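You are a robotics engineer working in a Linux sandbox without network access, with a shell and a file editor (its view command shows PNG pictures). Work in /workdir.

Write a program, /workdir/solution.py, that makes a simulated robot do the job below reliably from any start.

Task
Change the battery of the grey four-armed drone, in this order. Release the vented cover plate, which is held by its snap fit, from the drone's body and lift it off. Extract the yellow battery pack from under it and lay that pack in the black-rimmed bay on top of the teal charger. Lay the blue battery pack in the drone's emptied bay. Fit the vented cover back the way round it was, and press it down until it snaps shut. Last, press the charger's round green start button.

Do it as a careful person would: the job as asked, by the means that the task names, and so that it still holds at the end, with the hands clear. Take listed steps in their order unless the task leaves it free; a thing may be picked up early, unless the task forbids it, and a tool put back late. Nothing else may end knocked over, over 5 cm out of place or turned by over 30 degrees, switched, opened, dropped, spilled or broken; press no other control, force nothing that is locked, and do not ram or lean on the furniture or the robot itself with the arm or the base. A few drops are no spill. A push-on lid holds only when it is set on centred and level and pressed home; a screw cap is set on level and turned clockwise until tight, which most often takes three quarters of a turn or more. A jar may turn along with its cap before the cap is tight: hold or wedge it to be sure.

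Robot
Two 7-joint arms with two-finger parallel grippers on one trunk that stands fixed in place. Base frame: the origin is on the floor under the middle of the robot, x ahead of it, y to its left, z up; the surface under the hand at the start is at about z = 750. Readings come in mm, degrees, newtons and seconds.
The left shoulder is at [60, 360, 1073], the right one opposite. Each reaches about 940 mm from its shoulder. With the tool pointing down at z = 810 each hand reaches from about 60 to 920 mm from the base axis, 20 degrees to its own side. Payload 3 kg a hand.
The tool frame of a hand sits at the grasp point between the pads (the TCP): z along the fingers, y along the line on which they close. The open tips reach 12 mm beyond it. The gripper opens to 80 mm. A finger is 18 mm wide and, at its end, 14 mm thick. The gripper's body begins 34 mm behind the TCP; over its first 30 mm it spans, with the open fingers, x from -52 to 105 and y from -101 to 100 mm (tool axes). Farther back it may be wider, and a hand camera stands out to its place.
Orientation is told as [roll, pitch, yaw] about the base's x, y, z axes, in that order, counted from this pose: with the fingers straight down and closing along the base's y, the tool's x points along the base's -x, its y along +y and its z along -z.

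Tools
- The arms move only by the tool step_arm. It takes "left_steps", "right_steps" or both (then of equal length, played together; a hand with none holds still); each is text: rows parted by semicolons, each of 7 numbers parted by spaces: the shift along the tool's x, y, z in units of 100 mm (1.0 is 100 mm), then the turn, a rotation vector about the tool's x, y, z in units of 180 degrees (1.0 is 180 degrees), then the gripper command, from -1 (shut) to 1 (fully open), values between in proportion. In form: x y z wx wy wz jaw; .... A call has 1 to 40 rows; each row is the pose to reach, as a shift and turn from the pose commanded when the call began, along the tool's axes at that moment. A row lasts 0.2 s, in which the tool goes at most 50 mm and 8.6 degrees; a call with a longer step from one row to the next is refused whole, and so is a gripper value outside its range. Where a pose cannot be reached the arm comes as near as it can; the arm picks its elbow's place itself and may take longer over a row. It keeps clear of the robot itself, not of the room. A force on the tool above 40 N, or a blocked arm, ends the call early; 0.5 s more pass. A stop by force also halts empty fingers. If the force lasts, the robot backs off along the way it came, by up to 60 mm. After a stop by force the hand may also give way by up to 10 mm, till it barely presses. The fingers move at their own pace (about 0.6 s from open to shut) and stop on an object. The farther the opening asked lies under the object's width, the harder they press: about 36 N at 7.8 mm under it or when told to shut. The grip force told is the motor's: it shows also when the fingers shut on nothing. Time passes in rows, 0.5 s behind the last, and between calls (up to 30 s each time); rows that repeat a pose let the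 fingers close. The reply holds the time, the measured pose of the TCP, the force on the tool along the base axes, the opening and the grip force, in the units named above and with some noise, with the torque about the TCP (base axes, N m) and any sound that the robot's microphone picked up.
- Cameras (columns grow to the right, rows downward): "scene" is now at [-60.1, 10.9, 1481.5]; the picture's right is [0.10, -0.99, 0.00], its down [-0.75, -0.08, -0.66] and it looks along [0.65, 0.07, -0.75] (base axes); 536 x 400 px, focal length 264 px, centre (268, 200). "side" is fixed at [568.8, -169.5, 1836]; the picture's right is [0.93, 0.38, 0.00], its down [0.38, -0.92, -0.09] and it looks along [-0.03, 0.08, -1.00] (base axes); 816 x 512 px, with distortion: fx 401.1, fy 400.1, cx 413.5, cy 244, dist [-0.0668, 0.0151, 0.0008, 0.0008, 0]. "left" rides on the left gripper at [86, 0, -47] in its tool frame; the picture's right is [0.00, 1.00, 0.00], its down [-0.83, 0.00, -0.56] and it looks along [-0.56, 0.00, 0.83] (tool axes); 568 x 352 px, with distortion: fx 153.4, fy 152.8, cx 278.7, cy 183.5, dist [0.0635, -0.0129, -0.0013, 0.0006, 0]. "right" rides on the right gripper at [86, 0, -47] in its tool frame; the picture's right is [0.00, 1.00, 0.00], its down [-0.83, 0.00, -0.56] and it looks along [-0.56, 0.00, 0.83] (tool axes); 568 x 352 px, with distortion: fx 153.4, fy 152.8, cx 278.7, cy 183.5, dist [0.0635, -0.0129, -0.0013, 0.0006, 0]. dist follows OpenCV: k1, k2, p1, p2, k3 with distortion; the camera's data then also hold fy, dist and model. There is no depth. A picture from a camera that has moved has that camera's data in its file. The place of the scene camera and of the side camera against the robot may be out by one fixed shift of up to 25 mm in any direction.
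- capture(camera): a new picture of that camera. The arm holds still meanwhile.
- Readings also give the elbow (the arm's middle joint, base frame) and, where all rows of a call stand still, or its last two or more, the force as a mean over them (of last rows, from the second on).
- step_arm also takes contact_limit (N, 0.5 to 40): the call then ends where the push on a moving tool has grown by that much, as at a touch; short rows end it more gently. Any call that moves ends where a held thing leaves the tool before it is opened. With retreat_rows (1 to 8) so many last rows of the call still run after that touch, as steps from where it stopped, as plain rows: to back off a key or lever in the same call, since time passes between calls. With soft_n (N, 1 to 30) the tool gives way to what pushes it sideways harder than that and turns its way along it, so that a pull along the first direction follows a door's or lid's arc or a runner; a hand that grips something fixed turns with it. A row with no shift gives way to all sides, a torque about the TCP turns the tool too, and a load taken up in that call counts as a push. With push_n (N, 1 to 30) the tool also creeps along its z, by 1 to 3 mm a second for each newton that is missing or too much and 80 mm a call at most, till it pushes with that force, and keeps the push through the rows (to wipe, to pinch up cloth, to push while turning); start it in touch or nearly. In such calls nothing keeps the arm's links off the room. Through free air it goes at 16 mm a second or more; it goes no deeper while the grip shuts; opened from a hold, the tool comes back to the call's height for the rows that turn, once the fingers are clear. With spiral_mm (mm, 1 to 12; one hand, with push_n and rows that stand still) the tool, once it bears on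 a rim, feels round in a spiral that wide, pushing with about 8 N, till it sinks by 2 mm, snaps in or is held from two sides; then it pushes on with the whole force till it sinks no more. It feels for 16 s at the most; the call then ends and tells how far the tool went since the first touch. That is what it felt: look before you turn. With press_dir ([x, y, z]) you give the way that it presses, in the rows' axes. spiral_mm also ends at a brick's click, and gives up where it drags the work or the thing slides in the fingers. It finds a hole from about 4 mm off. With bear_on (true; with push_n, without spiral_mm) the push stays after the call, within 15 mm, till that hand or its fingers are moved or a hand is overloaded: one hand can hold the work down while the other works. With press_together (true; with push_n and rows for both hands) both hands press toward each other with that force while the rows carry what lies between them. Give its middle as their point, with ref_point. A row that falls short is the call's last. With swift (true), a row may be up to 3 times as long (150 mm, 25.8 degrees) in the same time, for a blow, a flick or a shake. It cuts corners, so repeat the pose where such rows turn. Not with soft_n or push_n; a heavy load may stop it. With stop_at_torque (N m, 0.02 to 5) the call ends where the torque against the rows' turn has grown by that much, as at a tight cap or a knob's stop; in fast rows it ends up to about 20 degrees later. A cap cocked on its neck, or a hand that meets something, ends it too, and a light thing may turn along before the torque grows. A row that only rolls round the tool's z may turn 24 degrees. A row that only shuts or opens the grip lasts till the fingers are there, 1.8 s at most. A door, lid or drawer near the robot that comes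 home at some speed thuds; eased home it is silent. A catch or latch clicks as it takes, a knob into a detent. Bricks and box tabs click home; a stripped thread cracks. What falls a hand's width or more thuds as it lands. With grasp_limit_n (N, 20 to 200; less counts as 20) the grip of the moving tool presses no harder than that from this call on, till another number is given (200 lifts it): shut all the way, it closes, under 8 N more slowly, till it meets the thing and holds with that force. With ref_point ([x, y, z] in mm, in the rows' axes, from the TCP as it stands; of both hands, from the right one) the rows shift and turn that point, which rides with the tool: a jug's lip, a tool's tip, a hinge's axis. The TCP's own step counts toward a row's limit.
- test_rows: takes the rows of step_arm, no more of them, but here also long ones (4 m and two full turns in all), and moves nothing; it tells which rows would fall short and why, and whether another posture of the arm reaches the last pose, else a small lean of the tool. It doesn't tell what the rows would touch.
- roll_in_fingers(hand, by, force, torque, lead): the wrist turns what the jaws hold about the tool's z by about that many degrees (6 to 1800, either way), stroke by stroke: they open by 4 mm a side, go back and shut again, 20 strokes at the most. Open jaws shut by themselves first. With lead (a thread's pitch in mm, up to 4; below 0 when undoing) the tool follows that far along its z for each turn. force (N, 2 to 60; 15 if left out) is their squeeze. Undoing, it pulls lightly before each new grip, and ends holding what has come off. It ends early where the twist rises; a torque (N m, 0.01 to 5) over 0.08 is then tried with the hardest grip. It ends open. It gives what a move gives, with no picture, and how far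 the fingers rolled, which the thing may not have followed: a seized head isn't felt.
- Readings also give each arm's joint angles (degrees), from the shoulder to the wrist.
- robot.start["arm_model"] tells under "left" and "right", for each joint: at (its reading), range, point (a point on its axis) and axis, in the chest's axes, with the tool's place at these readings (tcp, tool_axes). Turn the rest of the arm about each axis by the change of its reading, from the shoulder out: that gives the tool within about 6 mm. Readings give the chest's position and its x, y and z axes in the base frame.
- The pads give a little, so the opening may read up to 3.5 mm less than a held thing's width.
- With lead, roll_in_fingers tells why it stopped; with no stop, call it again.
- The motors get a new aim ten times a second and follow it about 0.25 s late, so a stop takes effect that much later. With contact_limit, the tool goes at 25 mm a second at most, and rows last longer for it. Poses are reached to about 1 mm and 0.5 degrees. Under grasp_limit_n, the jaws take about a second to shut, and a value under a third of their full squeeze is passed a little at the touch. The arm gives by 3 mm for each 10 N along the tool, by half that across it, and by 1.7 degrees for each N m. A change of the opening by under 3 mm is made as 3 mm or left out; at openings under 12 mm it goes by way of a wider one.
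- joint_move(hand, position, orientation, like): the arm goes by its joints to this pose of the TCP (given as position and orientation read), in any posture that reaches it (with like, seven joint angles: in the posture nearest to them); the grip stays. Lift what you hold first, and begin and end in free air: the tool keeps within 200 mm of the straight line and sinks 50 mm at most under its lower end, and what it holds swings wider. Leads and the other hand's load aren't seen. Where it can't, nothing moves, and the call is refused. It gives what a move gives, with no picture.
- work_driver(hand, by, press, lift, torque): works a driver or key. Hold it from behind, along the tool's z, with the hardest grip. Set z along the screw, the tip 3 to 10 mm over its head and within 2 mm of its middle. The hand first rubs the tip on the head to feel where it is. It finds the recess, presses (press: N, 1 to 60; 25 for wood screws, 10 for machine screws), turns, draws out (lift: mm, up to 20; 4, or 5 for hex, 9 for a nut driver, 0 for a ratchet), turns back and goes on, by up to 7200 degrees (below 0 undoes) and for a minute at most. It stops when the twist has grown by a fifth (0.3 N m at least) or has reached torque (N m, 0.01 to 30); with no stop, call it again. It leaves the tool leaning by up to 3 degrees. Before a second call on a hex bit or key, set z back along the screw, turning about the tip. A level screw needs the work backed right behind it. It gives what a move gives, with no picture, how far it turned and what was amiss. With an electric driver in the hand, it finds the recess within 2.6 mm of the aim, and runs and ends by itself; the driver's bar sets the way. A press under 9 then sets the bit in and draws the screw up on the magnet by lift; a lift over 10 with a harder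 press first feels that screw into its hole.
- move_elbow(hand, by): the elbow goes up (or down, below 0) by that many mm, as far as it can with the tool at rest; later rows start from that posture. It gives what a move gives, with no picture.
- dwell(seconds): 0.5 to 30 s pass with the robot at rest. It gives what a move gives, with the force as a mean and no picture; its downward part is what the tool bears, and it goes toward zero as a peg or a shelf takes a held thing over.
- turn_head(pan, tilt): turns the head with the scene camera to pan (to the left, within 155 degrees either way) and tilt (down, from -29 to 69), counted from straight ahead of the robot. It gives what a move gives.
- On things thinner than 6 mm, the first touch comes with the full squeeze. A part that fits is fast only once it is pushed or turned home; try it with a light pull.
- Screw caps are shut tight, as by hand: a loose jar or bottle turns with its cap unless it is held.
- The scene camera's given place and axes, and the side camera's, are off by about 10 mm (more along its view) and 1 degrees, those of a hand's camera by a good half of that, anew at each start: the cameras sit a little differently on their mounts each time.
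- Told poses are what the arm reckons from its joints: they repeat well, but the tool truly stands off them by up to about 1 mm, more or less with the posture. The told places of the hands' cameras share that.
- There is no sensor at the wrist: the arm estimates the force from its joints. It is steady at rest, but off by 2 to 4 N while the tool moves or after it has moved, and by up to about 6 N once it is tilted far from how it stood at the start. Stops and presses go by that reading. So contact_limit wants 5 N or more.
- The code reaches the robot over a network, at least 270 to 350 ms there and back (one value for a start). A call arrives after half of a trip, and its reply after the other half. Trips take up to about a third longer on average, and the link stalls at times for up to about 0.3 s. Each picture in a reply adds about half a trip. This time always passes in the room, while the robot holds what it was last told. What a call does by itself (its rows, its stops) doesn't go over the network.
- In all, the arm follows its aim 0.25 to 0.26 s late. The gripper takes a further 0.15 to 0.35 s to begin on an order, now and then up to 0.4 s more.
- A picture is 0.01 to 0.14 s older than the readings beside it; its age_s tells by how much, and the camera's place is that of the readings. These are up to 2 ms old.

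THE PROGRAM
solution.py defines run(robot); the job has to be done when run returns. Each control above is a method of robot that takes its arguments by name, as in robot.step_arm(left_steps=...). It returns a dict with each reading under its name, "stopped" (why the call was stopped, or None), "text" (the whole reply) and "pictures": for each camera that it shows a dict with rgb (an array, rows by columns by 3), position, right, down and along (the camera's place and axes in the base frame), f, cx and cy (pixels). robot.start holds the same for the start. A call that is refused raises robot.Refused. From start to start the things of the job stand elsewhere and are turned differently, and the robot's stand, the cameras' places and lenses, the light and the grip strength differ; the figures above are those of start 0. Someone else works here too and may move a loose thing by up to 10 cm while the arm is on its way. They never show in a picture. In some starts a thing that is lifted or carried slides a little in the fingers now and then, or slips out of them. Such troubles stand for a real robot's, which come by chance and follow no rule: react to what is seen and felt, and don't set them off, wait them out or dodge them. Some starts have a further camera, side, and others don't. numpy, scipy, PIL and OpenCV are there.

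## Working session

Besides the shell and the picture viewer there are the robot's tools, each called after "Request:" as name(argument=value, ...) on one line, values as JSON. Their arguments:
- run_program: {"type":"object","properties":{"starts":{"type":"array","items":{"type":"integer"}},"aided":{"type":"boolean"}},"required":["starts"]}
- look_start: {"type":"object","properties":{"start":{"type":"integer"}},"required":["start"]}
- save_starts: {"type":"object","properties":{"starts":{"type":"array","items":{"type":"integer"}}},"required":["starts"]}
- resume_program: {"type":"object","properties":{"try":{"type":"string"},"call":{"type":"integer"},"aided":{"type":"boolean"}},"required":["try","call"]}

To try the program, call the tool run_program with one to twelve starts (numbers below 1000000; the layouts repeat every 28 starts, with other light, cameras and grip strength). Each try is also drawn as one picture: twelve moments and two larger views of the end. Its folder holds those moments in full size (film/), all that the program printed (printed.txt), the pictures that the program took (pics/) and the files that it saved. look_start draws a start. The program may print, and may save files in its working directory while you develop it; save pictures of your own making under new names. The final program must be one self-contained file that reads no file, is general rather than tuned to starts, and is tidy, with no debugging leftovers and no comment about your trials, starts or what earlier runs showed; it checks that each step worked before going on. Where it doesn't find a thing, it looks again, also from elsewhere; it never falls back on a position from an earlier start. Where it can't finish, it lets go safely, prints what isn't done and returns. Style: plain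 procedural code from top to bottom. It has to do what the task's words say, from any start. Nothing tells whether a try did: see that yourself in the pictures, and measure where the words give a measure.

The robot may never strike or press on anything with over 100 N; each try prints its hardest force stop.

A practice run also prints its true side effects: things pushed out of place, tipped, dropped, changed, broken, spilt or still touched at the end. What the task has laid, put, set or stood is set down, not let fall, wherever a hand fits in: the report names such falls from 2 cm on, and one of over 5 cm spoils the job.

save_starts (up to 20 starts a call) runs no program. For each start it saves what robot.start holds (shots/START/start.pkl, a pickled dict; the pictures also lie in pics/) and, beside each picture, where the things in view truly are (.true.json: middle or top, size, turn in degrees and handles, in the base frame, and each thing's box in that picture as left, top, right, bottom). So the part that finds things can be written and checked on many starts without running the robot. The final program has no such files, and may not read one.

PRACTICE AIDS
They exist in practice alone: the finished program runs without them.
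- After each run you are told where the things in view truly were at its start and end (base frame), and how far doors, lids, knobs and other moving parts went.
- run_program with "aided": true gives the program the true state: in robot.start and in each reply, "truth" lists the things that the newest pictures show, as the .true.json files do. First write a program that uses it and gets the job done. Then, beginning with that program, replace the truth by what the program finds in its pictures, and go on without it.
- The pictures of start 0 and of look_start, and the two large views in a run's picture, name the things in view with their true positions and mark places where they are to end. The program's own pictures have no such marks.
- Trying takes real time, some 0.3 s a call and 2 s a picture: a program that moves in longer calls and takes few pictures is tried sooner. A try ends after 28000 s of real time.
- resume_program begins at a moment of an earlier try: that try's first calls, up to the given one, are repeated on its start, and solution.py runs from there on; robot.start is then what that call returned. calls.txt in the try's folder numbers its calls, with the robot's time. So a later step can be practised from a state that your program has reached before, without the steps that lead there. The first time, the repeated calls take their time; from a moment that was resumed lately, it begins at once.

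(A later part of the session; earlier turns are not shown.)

Request:
run_program(starts=[3,17,18,19,20,21], aided=true)

```text
start 3: the program ran to its end; ended at 342 s after 217 calls; force stops 0; side effects: none; picture: runs/029_start3/film.png
truly, at the start (base frame, mm): drone frame middle [365.0, 187.0, 780.0], turned -90.0 degrees; yellow battery pack middle [365.0, 169.0, 790.0], turned -90.0 degrees; charger bay top [812.0, -344.0, 780.0], turned -90.0 degrees; blue battery pack middle [232.0, -300.0, 760.0], turned 2.0 degrees; drone battery bay top [365.0, 169.0, 753.0], turned -102.0 degrees; charger start button middle [746.0, -420.0, 782.0], slid to -0.0 (shut 0.0, open 2.0); right alt key middle [567.0, 98.0, 755.0], slid to -0.0 (shut 0.0, open 1.0); comma key middle [584.0, 122.0, 756.0], slid to -0.0 (shut 0.0, open 1.0); dot key middle [585.0, 104.0, 756.0], slid to -0.0 (shut 0.0, open 1.0); letter m key middle [584.0, 140.0, 756.0], slid to -0.0 (shut 0.0, open 1.0); menu key middle [568.0, 73.0, 755.0], slid to -0.0 (shut 0.0, open 1.0); space key middle [565.0, 167.0, 755.0], slid to -0.0 (shut 0.0, open 1.0); slash key middle [586.0, 85.0, 756.0], slid to -0.0 (shut 0.0, open 1.0); letter n key middle [583.0, 159.0, 756.0], slid to -0.0 (shut 0.0, open 1.0); letter l key middle [603.0, 113.0, 757.0], slid to -0.0 (shut 0.0, open 1.0); letter k key middle [602.0, 132.0, 757.0], slid to -0.0 (shut 0.0, open 1.0)
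truly, at the end (base frame, mm): drone frame middle [363.0, 188.0, 780.0], turned -89.0 degrees; yellow battery pack middle [813.0, -344.0, 790.0], turned -91.0 degrees; charger bay top [812.0, -344.0, 780.0], turned -90.0 degrees; blue battery pack middle [364.0, 172.0, 763.0], turned -101.0 degrees; charger start button middle [746.0, -420.0, 782.0], slid to -0.0 (shut 0.0, open 2.0); brushless motor middle [498.0, -332.0, 762.0], turned -70.0 degrees; brushless motor middle [512.0, -381.0, 762.0], turned -25.0 degrees; brushless motor middle [549.0, -334.0, 762.0], turned 60.0 degrees; brushless motor middle [531.0, -426.0, 762.0], turned -170.0 degrees; orange propeller middle [505.0, -475.0, 753.0], turned -62.0 degrees; steel parts dish middle [638.0, -400.0, 771.0], turned -90.0 degrees; insulating tape middle [632.0, -225.0, 759.0], turned -90.0 degrees; spare drone shell middle [422.0, 489.0, 765.0], turned -90.0 degrees; orange propeller middle [523.0, -523.0, 753.0], turned 13.0 degrees; nylon belt pouch middle [526.0, 435.0, 766.0], turned -56.0 degrees; usb stick middle [593.0, -505.0, 754.0], turned -75.0 degrees
truly, parts that move: charger start button slides from 0 (shut) to 2 (open) mm: -0 at the start, -0 to 1.5 on the way, -0 at the end; right alt key slides from 0 (shut) to 1 (open) mm: -0 at the start, -0 to -0 on the way, -0 at the end; comma key slides from 0 (shut) to 1 (open) mm: -0 at the start, -0 to -0 on the way, -0 at the end; dot key slides from 0 (shut) to 1 (open) mm: -0 at the start, -0 to -0 on the way, -0 at the end; letter m key slides from 0 (shut) to 1 (open) mm: -0 at the start, -0 to -0 on the way, -0 at the end; menu key slides from 0 (shut) to 1 (open) mm: -0 at the start, -0 to -0 on the way, -0 at the end; space key slides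 from 0 (shut) to 1 (open) mm: -0 at the start, -0 to -0 on the way, -0 at the end; slash key slides from 0 (shut) to 1 (open) mm: -0 at the start, -0 to -0 on the way, -0 at the end
Trying to release the cover and lift it off: the cover slipped out of the fingers.
Trying to lay the blue pack in the drone: the blue pack slipped out of the fingers.
Trying to lay the blue pack in the drone: the blue pack is nowhere to be seen.
The battery is changed and the charger started.

start 17: the program ran to its end; ended at 209 s after 153 calls; force stops 0; side effects: none; picture: runs/029_start17/film.png
truly, at the start (base frame, mm): drone frame middle [365.0, 187.0, 780.0], turned -90.0 degrees; yellow battery pack middle [365.0, 169.0, 790.0], turned -90.0 degrees; charger bay top [812.0, -344.0, 780.0], turned -90.0 degrees; blue battery pack middle [293.0, -195.0, 760.0], turned -27.0 degrees; drone battery bay top [365.0, 169.0, 753.0], turned -102.0 degrees; charger start button middle [746.0, -420.0, 782.0], slid to -0.0 (shut 0.0, open 2.0); menu key middle [568.0, 73.0, 755.0], slid to -0.0 (shut 0.0, open 1.0); right alt key middle [567.0, 98.0, 755.0], slid to -0.0 (shut 0.0, open 1.0); right control key middle [569.0, 48.0, 755.0], slid to -0.0 (shut 0.0, open 1.0); slash key middle [586.0, 85.0, 756.0], slid to -0.0 (shut 0.0, open 1.0); dot key middle [585.0, 104.0, 756.0], slid to -0.0 (shut 0.0, open 1.0); right shift key middle [587.0, 55.0, 756.0], slid to -0.0 (shut 0.0, open 1.0); comma key middle [584.0, 122.0, 756.0], slid to -0.0 (shut 0.0, open 1.0); semicolon key middle [603.0, 95.0, 757.0], slid to -0.0 (shut 0.0, open 1.0); quote key middle [604.0, 77.0, 757.0], slid to -0.0 (shut 0.0, open 1.0); left arrow key middle [570.0, 18.0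, 755.0], slid to -0.0 (shut 0.0, open 1.0)
truly, at the end (base frame, mm): drone frame middle [363.0, 186.0, 780.0], turned -90.0 degrees; yellow battery pack middle [812.0, -345.0, 790.0], turned -90.0 degrees; charger bay top [812.0, -344.0, 780.0], turned -90.0 degrees; blue battery pack middle [292.0, -196.0, 760.0], turned -26.0 degrees; drone battery bay top [363.0, 169.0, 753.0], turned -102.0 degrees; charger start button middle [746.0, -420.0, 782.0], slid to -0.0 (shut 0.0, open 2.0); vented cover middle [397.0, 304.0, 758.0], turned -99.0 degrees; left alt key middle [562.0, 236.0, 755.0], slid to -0.0 (shut 0.0, open 1.0); space key middle [565.0, 167.0, 755.0], slid to -0.0 (shut 0.0, open 1.0); letter c key middle [581.0, 214.0, 756.0], slid to -0.0 (shut 0.0, open 1.0); letter v key middle [582.0, 196.0, 756.0], slid to -0.0 (shut 0.0, open 1.0); letter b key middle [582.0, 177.0, 756.0], slid to -0.0 (shut 0.0, open 1.0); letter n key middle [583.0, 159.0, 756.0], slid to -0.0 (shut 0.0, open 1.0); letter s key middle [598.0, 242.0, 757.0], slid to -0.0 (shut 0.0, open 1.0); letter a key middle [597.0, 261.0, 757.0], slid to -0.0 (shut 0.0, open 1.0); letter d key middle [598.0, 224.0, 757.0], slid to -0.0 (shut 0.0, open 1.0)
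truly, parts that move: charger start button slides from 0 (shut) to 2 (open) mm: -0 at the start, -0 to -0 on the way, -0 at the end; menu key slides from 0 (shut) to 1 (open) mm: -0 at the start, -0 to -0 on the way, -0 at the end; right alt key slides from 0 (shut) to 1 (open) mm: -0 at the start, -0 to -0 on the way, -0 at the end; right control key slides from 0 (shut) to 1 (open) mm: -0 at the start, -0 to -0 on the way, -0 at the end; slash key slides from 0 (shut) to 1 (open) mm: -0 at the start, -0 to -0 on the way, -0 at the end; dot key slides from 0 (shut) to 1 (open) mm: -0 at the start, -0 to -0 on the way, -0 at the end; right shift key slides from 0 (shut) to 1 (open) mm: -0 at the start, -0 to -0 on the way, -0 at the end; comma key slides from 0 (shut) to 1 (open) mm: -0 at the start, -0 to -0 on the way, -0 at the end
Trying to lay the blue pack in the drone: the right arm finds no way there.
Trying to lay the blue pack in the drone: the right arm finds no way there.
Trying to lay the blue pack in the drone: the right arm finds no way there.
Trying to lay the blue pack in the drone: the right arm finds no way there.
Trying to lay the blue pack in the drone: the right arm finds no way there.
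Trying to lay the blue pack in the drone: the right arm finds no way there.
Trying to lay the blue pack in the drone: the right arm finds no way there.
Trying to lay the blue pack in the drone: the right arm finds no way there.
Not done: lay the blue pack in the drone; snap the cover back on; press the start button; draw the hand back.

start 18: the program ran to its end; ended at 294 s after 175 calls; force stops 0; side effects: none; picture: runs/029_start18/film.png
truly, at the start (base frame, mm): drone frame middle [365.0, 187.0, 780.0], turned -90.0 degrees; yellow battery pack middle [365.0, 169.0, 790.0], turned -90.0 degrees; charger bay top [812.0, -344.0, 780.0], turned -90.0 degrees; blue battery pack middle [300.0, -201.0, 760.0], turned -48.0 degrees; drone battery bay top [365.0, 169.0, 753.0], turned -102.0 degrees; charger start button middle [746.0, -420.0, 782.0], slid to -0.0 (shut 0.0, open 2.0); vented cover middle [369.0, 170.0, 796.0], turned -90.0 degrees; alcohol spray trigger middle [754.0, -515.0, 930.0], turned to -0.0 degrees (shut 0.0, open 20.0); space key middle [565.0, 167.0, 755.0], slid to -0.0 (shut 0.0, open 1.0); letter n key middle [583.0, 159.0, 756.0], slid to -0.0 (shut 0.0, open 1.0); letter m key middle [584.0, 140.0, 756.0], slid to -0.0 (shut 0.0, open 1.0); letter b key middle [582.0, 177.0, 756.0], slid to -0.0 (shut 0.0, open 1.0); right alt key middle [567.0, 98.0, 755.0], slid to -0.0 (shut 0.0, open 1.0); comma key middle [584.0, 122.0, 756.0], slid to -0.0 (shut 0.0, open 1.0); letter v key middle [582.0, 196.0, 756.0], slid to -0.0 (shut 0.0, open 1.0); dot key middle [585.0, 104.0, 756.0], slid to -0.0 (shut 0.0, open 1.0)
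truly, at the end (base frame, mm): drone frame middle [364.0, 187.0, 780.0], turned -89.0 degrees; yellow battery pack middle [812.0, -344.0, 790.0], turned -90.0 degrees; charger bay top [812.0, -344.0, 780.0], turned -90.0 degrees; blue battery pack middle [300.0, -201.0, 760.0], turned -48.0 degrees; drone battery bay top [364.0, 170.0, 753.0], turned -101.0 degrees; charger start button middle [746.0, -420.0, 782.0], slid to -0.0 (shut 0.0, open 2.0); vented cover middle [369.0, 170.0, 797.0], turned -91.0 degrees; space key middle [565.0, 167.0, 755.0], slid to -0.0 (shut 0.0, open 1.0); right alt key middle [567.0, 98.0, 755.0], slid to -0.0 (shut 0.0, open 1.0); menu key middle [568.0, 73.0, 755.0], slid to -0.0 (shut 0.0, open 1.0); left alt key middle [562.0, 236.0, 755.0], slid to -0.0 (shut 0.0, open 1.0); letter n key middle [583.0, 159.0, 756.0], slid to -0.0 (shut 0.0, open 1.0); letter m key middle [584.0, 140.0, 756.0], slid to -0.0 (shut 0.0, open 1.0); letter b key middle [582.0, 177.0, 756.0], slid to -0.0 (shut 0.0, open 1.0); comma key middle [584.0, 122.0, 756.0], slid to -0.0 (shut 0.0, open 1.0); letter v key middle [582.0, 196.0, 756.0], slid to -0.0 (shut 0.0, open 1.0)
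truly, parts that move: charger start button slides from 0 (shut) to 2 (open) mm: -0 at the start, -0 to -0 on the way, -0 at the end; alcohol spray trigger turns from 0 (shut) to 20 (open) degrees: -0 at the start, -0 to -0 on the way, -0 at the end; space key slides from 0 (shut) to 1 (open) mm: -0 at the start, -0 to -0 on the way, -0 at the end; letter n key slides from 0 (shut) to 1 (open) mm: -0 at the start, -0 to -0 on the way, -0 at the end; letter m key slides from 0 (shut) to 1 (open) mm: -0 at the start, -0 to -0 on the way, -0 at the end; letter b key slides from 0 (shut) to 1 (open) mm: -0 at the start, -0 to -0 on the way, -0 at the end; right alt key slides from 0 (shut) to 1 (open) mm: -0 at the start, -0 to -0 on the way, -0 at the end; comma key slides from 0 (shut) to 1 (open) mm: -0 at the start, -0 to -0 on the way, -0 at the end
Trying to lay the blue pack in the drone: the right arm can't reach that far.
Trying to lay the blue pack in the drone: the right arm can't reach that far.
Trying to lay the blue pack in the drone: the right arm can't reach that far.
Trying to lay the blue pack in the drone: the right arm can't reach that far.
Trying to lay the blue pack in the drone: the right arm can't reach that far.
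Trying to lay the blue pack in the drone: the right arm can't reach that far.
Trying to lay the blue pack in the drone: the right arm can't reach that far.
Trying to lay the blue pack in the drone: the right arm can't reach that far.
Not done: lay the blue pack in the drone; snap the cover back on; press the start button; draw the hand back.

start 19: the program ran to its end; ended at 253 s after 155 calls; force stops 0; side effects: none; picture: runs/029_start19/film.png
truly, at the start (base frame, mm): drone frame middle [365.0, 137.0, 780.0], turned -90.0 degrees; yellow battery pack middle [365.0, 119.0, 790.0], turned -90.0 degrees; charger bay top [812.0, -394.0, 780.0], turned -90.0 degrees; blue battery pack middle [419.0, -343.0, 760.0], turned -172.0 degrees; drone battery bay top [365.0, 119.0, 753.0], turned -102.0 degrees; charger start button middle [746.0, -470.0, 782.0], slid to -0.0 (shut 0.0, open 2.0); desktop computer middle [823.0, 38.0, 1091.0], turned -88.0 degrees; computer power button middle [785.0, -29.0, 897.0], slid to -0.0 (shut 0.0, open 2.0); menu key middle [568.0, 23.0, 755.0], slid to -0.0 (shut 0.0, open 1.0); right alt key middle [567.0, 48.0, 755.0], slid to -0.0 (shut 0.0, open 1.0); right control key middle [569.0, -2.0, 755.0], slid to -0.0 (shut 0.0, open 1.0); slash key middle [586.0, 35.0, 756.0], slid to -0.0 (shut 0.0, open 1.0); right shift key middle [587.0, 5.0, 756.0], slid to -0.0 (shut 0.0, open 1.0); dot key middle [585.0, 54.0, 756.0], slid to -0.0 (shut 0.0, open 1.0); comma key middle [584.0, 72.0, 756.0], slid to -0.0 (shut 0.0, open 1.0); quote key middle [604.0, 27.0, 757.0], slid to -0.0 (shut 0.0, open 1.0)
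truly, at the end (base frame, mm): drone frame middle [363.0, 136.0, 780.0], turned -89.0 degrees; yellow battery pack middle [812.0, -394.0, 790.0], turned -90.0 degrees; charger bay top [812.0, -394.0, 780.0], turned -90.0 degrees; blue battery pack middle [363.0, 117.0, 763.0], turned -102.0 degrees; charger start button middle [746.0, -470.0, 782.0], slid to -0.0 (shut 0.0, open 2.0); brushless motor middle [498.0, -382.0, 762.0], turned -70.0 degrees; brushless motor middle [512.0, -431.0, 762.0], turned -25.0 degrees; brushless motor middle [549.0, -384.0, 762.0], turned 60.0 degrees; brushless motor middle [531.0, -476.0, 762.0], turned -170.0 degrees; orange propeller middle [505.0, -525.0, 753.0], turned -62.0 degrees; steel parts dish middle [638.0, -450.0, 771.0], turned -90.0 degrees; insulating tape middle [632.0, -275.0, 759.0], turned -90.0 degrees; printed socket block middle [398.0, 465.0, 767.0], turned -90.0 degrees; red printed clip middle [430.0, 435.0, 763.0], turned -90.0 degrees; spare drone shell middle [421.0, 440.0, 765.0], turned -90.0 degrees; grey printed clip middle [414.0, 453.0, 762.0], turned -90.0 degrees
truly, parts that move: charger start button slides from 0 (shut) to 2 (open) mm: -0 at the start, -0 to 1.7 on the way, -0 at the end; computer power button slides from 0 (shut) to 2 (open) mm: -0 at the start, -0 to -0 on the way, -0 at the end; menu key slides from 0 (shut) to 1 (open) mm: -0 at the start, -0 to -0 on the way, -0 at the end; right alt key slides from 0 (shut) to 1 (open) mm: -0 at the start, -0 to -0 on the way, -0 at the end; right control key slides from 0 (shut) to 1 (open) mm: -0 at the start, -0 to -0 on the way, -0 at the end; slash key slides from 0 (shut) to 1 (open) mm: -0 at the start, -0 to -0 on the way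, -0 at the end; right shift key slides from 0 (shut) to 1 (open) mm: -0 at the start, -0 to -0 on the way, -0 at the end; dot key slides from 0 (shut) to 1 (open) mm: -0 at the start, -0 to -0 on the way, -0 at the end
The battery is changed and the charger started.

start 20: the program ran to its end; ended at 346 s after 154 calls; force stops 0; side effects: none; picture: runs/029_start20/film.png
truly, at the start (base frame, mm): drone frame middle [365.0, 137.0, 780.0], turned -90.0 degrees; yellow battery pack middle [365.0, 119.0, 790.0], turned -90.0 degrees; charger bay top [812.0, -394.0, 780.0], turned -90.0 degrees; blue battery pack middle [367.0, -95.0, 760.0], turned 122.0 degrees; drone battery bay top [365.0, 119.0, 753.0], turned -102.0 degrees; charger start button middle [746.0, -470.0, 782.0], slid to -0.0 (shut 0.0, open 2.0); vented cover middle [369.0, 120.0, 796.0], turned -90.0 degrees; space key middle [565.0, 117.0, 755.0], slid to -0.0 (shut 0.0, open 1.0); right alt key middle [567.0, 48.0, 755.0], slid to -0.0 (shut 0.0, open 1.0); letter m key middle [584.0, 90.0, 756.0], slid to -0.0 (shut 0.0, open 1.0); comma key middle [584.0, 72.0, 756.0], slid to -0.0 (shut 0.0, open 1.0); letter n key middle [583.0, 109.0, 756.0], slid to -0.0 (shut 0.0, open 1.0); menu key middle [568.0, 23.0, 755.0], slid to -0.0 (shut 0.0, open 1.0); dot key middle [585.0, 54.0, 756.0], slid to -0.0 (shut 0.0, open 1.0); letter b key middle [582.0, 127.0, 756.0], slid to -0.0 (shut 0.0, open 1.0); slash key middle [586.0, 35.0, 756.0], slid to -0.0 (shut 0.0, open 1.0)
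truly, at the end (base frame, mm): drone frame middle [365.0, 137.0, 780.0], turned -90.0 degrees; yellow battery pack middle [812.0, -394.0, 790.0], turned -90.0 degrees; charger bay top [812.0, -394.0, 780.0], turned -90.0 degrees; blue battery pack middle [335.0, -190.0, 760.0], turned 121.0 degrees; drone battery bay top [365.0, 120.0, 753.0], turned -102.0 degrees; charger start button middle [746.0, -470.0, 782.0], slid to -0.0 (shut 0.0, open 2.0); vented cover middle [370.0, 120.0, 797.0], turned -91.0 degrees; space key middle [565.0, 117.0, 755.0], slid to -0.0 (shut 0.0, open 1.0); right alt key middle [567.0, 48.0, 755.0], slid to -0.0 (shut 0.0, open 1.0); menu key middle [568.0, 23.0, 755.0], slid to -0.0 (shut 0.0, open 1.0); left alt key middle [562.0, 186.0, 755.0], slid to -0.0 (shut 0.0, open 1.0); letter n key middle [583.0, 109.0, 756.0], slid to -0.0 (shut 0.0, open 1.0); letter m key middle [584.0, 90.0, 756.0], slid to -0.0 (shut 0.0, open 1.0); letter b key middle [582.0, 127.0, 756.0], slid to -0.0 (shut 0.0, open 1.0); comma key middle [584.0, 72.0, 756.0], slid to -0.0 (shut 0.0, open 1.0); letter v key middle [582.0, 146.0, 756.0], slid to -0.0 (shut 0.0, open 1.0)
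truly, parts that move: charger start button slides from 0 (shut) to 2 (open) mm: -0 at the start, -0 to -0 on the way, -0 at the end; space key slides from 0 (shut) to 1 (open) mm: -0 at the start, -0 to -0 on the way, -0 at the end; right alt key slides from 0 (shut) to 1 (open) mm: -0 at the start, -0 to -0 on the way, -0 at the end; letter m key slides from 0 (shut) to 1 (open) mm: -0 at the start, -0 to -0 on the way, -0 at the end; comma key slides from 0 (shut) to 1 (open) mm: -0 at the start, -0 to -0 on the way, -0 at the end; letter n key slides from 0 (shut) to 1 (open) mm: -0 at the start, -0 to -0 on the way, -0 at the end; menu key slides from 0 (shut) to 1 (open) mm: -0 at the start, -0 to -0 on the way, -0 at the end; dot key slides from 0 (shut) to 1 (open) mm: -0 at the start, -0 to -0 on the way, -0 at the end
Trying to lay the blue pack in the drone: the blue pack isn't where it was a moment ago.
Trying to lay the blue pack in the drone: the blue pack isn't where it was a moment ago.
Trying to lay the blue pack in the drone: the blue pack isn't where it was a moment ago.
Trying to lay the blue pack in the drone: the blue pack isn't where it was a moment ago.
Trying to lay the blue pack in the drone: the blue pack isn't where it was a moment ago.
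Trying to lay the blue pack in the drone: the blue pack isn't where it was a moment ago.
Trying to lay the blue pack in the drone: the blue pack isn't where it was a moment ago.
Trying to lay the blue pack in the drone: the blue pack isn't where it was a moment ago.
Not done: lay the blue pack in the drone; snap the cover back on; press the start button; draw the hand back.

start 21: the program ran to its end; ended at 316 s after 206 calls; force stops 0; side effects: none; picture: runs/029_start21/film.png
truly, at the start (base frame, mm): drone frame middle [365.0, 187.0, 780.0], turned -90.0 degrees; yellow battery pack middle [365.0, 169.0, 790.0], turned -90.0 degrees; charger bay top [812.0, -344.0, 780.0], turned -90.0 degrees; blue battery pack middle [342.0, -260.0, 760.0], turned -178.0 degrees; drone battery bay top [365.0, 169.0, 753.0], turned -102.0 degrees; charger start button middle [746.0, -420.0, 782.0], slid to -0.0 (shut 0.0, open 2.0); alcohol spray trigger middle [754.0, -515.0, 930.0], turned to -0.0 degrees (shut 0.0, open 20.0); brushless motor middle [531.0, -426.0, 762.0], turned -170.0 degrees; brushless motor middle [549.0, -334.0, 762.0], turned 60.0 degrees; brushless motor middle [512.0, -381.0, 762.0], turned -25.0 degrees; steel parts dish middle [638.0, -400.0, 771.0], turned -90.0 degrees; brushless motor middle [498.0, -332.0, 762.0], turned -70.0 degrees; orange propeller middle [505.0, -475.0, 753.0], turned -62.0 degrees; vented cover middle [369.0, 170.0, 796.0], turned -90.0 degrees; pen pot middle [670.0, -522.0, 799.0], turned -90.0 degrees; usb stick middle [593.0, -505.0, 754.0], turned -75.0 degrees
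truly, at the end (base frame, mm): drone frame middle [364.0, 185.0, 780.0], turned -89.0 degrees; yellow battery pack middle [813.0, -343.0, 790.0], turned -90.0 degrees; charger bay top [812.0, -344.0, 780.0], turned -90.0 degrees; blue battery pack middle [364.0, 170.0, 763.0], turned -101.0 degrees; drone battery bay top [364.0, 168.0, 753.0], turned -101.0 degrees; charger start button middle [746.0, -420.0, 782.0], slid to -0.0 (shut 0.0, open 2.0); brushless motor middle [498.0, -332.0, 762.0], turned -70.0 degrees; brushless motor middle [512.0, -381.0, 762.0], turned -25.0 degrees; brushless motor middle [549.0, -334.0, 762.0], turned 60.0 degrees; brushless motor middle [531.0, -426.0, 762.0], turned -170.0 degrees; orange propeller middle [505.0, -475.0, 753.0], turned -62.0 degrees; steel parts dish middle [638.0, -400.0, 771.0], turned -90.0 degrees; insulating tape middle [632.0, -225.0, 759.0], turned -90.0 degrees; red printed clip middle [430.0, 485.0, 763.0], turned -90.0 degrees; spare drone shell middle [422.0, 489.0, 765.0], turned -90.0 degrees; grey printed clip middle [414.0, 503.0, 762.0], turned -90.0 degrees
truly, parts that move: charger start button slides from 0 (shut) to 2 (open) mm: -0 at the start, -0 to 1.7 on the way, -0 at the end; alcohol spray trigger turns from 0 (shut) to 20 (open) degrees: -0 at the start, -0 to -0 on the way, -0 at the end; space key slides from 0 (shut) to 1 (open) mm: -0 at the start, -0 to -0 on the way, -0 at the end; left alt key slides from 0 (shut) to 1 (open) mm: -0 at the start, -0 to -0 on the way, -0 at the end; function key slides from 0 (shut) to 1 (open) mm: -0 at the start, -0 to -0 on the way, -0 at the end; letter v key slides from 0 (shut) to 1 (open) mm: -0 at the start, -0 to -0 on the way,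 -0 at the end; letter b key slides from 0 (shut) to 1 (open) mm: -0 at the start, -0 to -0 on the way, -0 at the end; letter c key slides from 0 (shut) to 1 (open) mm: -0 at the start, -0 to -0 on the way, -0 at the end
Trying to lay the blue pack in the drone: the blue pack is nowhere to be seen.
The battery is changed and the charger started.
```

```bash
cd /workdir; ls; ls dev; cat dev/build.sh; wc -l dev/p?.py
```

```text
dev
pics
runs
shots
solution.py
start0
v
_res.py
a1.py
a2.py
ba.pkl
ba.py
build.sh
c.py
cal.pkl
cams.py
cov.py
crop.py
dbg.py
dv.py
dw.py
e0L.npy
e0R.npy
e1.py
e2.py
e3.py
e4.py
e5.py
e6.py
e7.py
e8.py
e9.py
geo.py
k2.py
kin.py
lg.py
lib0.py
mk.py
mod.py
mont.py
mot.py
n.sh
p0.py
p1.py
p2.py
p3.py
ref0.npy
res.py
sol.py
t.py
t1.py
t2.py
t3.py
t4.py
t4p.py
t5.py
t6.py
t7.py
t8.py
t9.py
tab.py
vis.py
vw.py
x1.py
x2.py
x3.py
#!/bin/sh
cd /workdir/dev; cat p0.py p1.py p2.py p3.py > sol.py; cat sol.py $@ > ../solution.py; python3 -c "import sol" && wc -l sol.py
   81 dev/p0.py
  247 dev/p1.py
  194 dev/p2.py
  513 dev/p3.py
 1035 total
```

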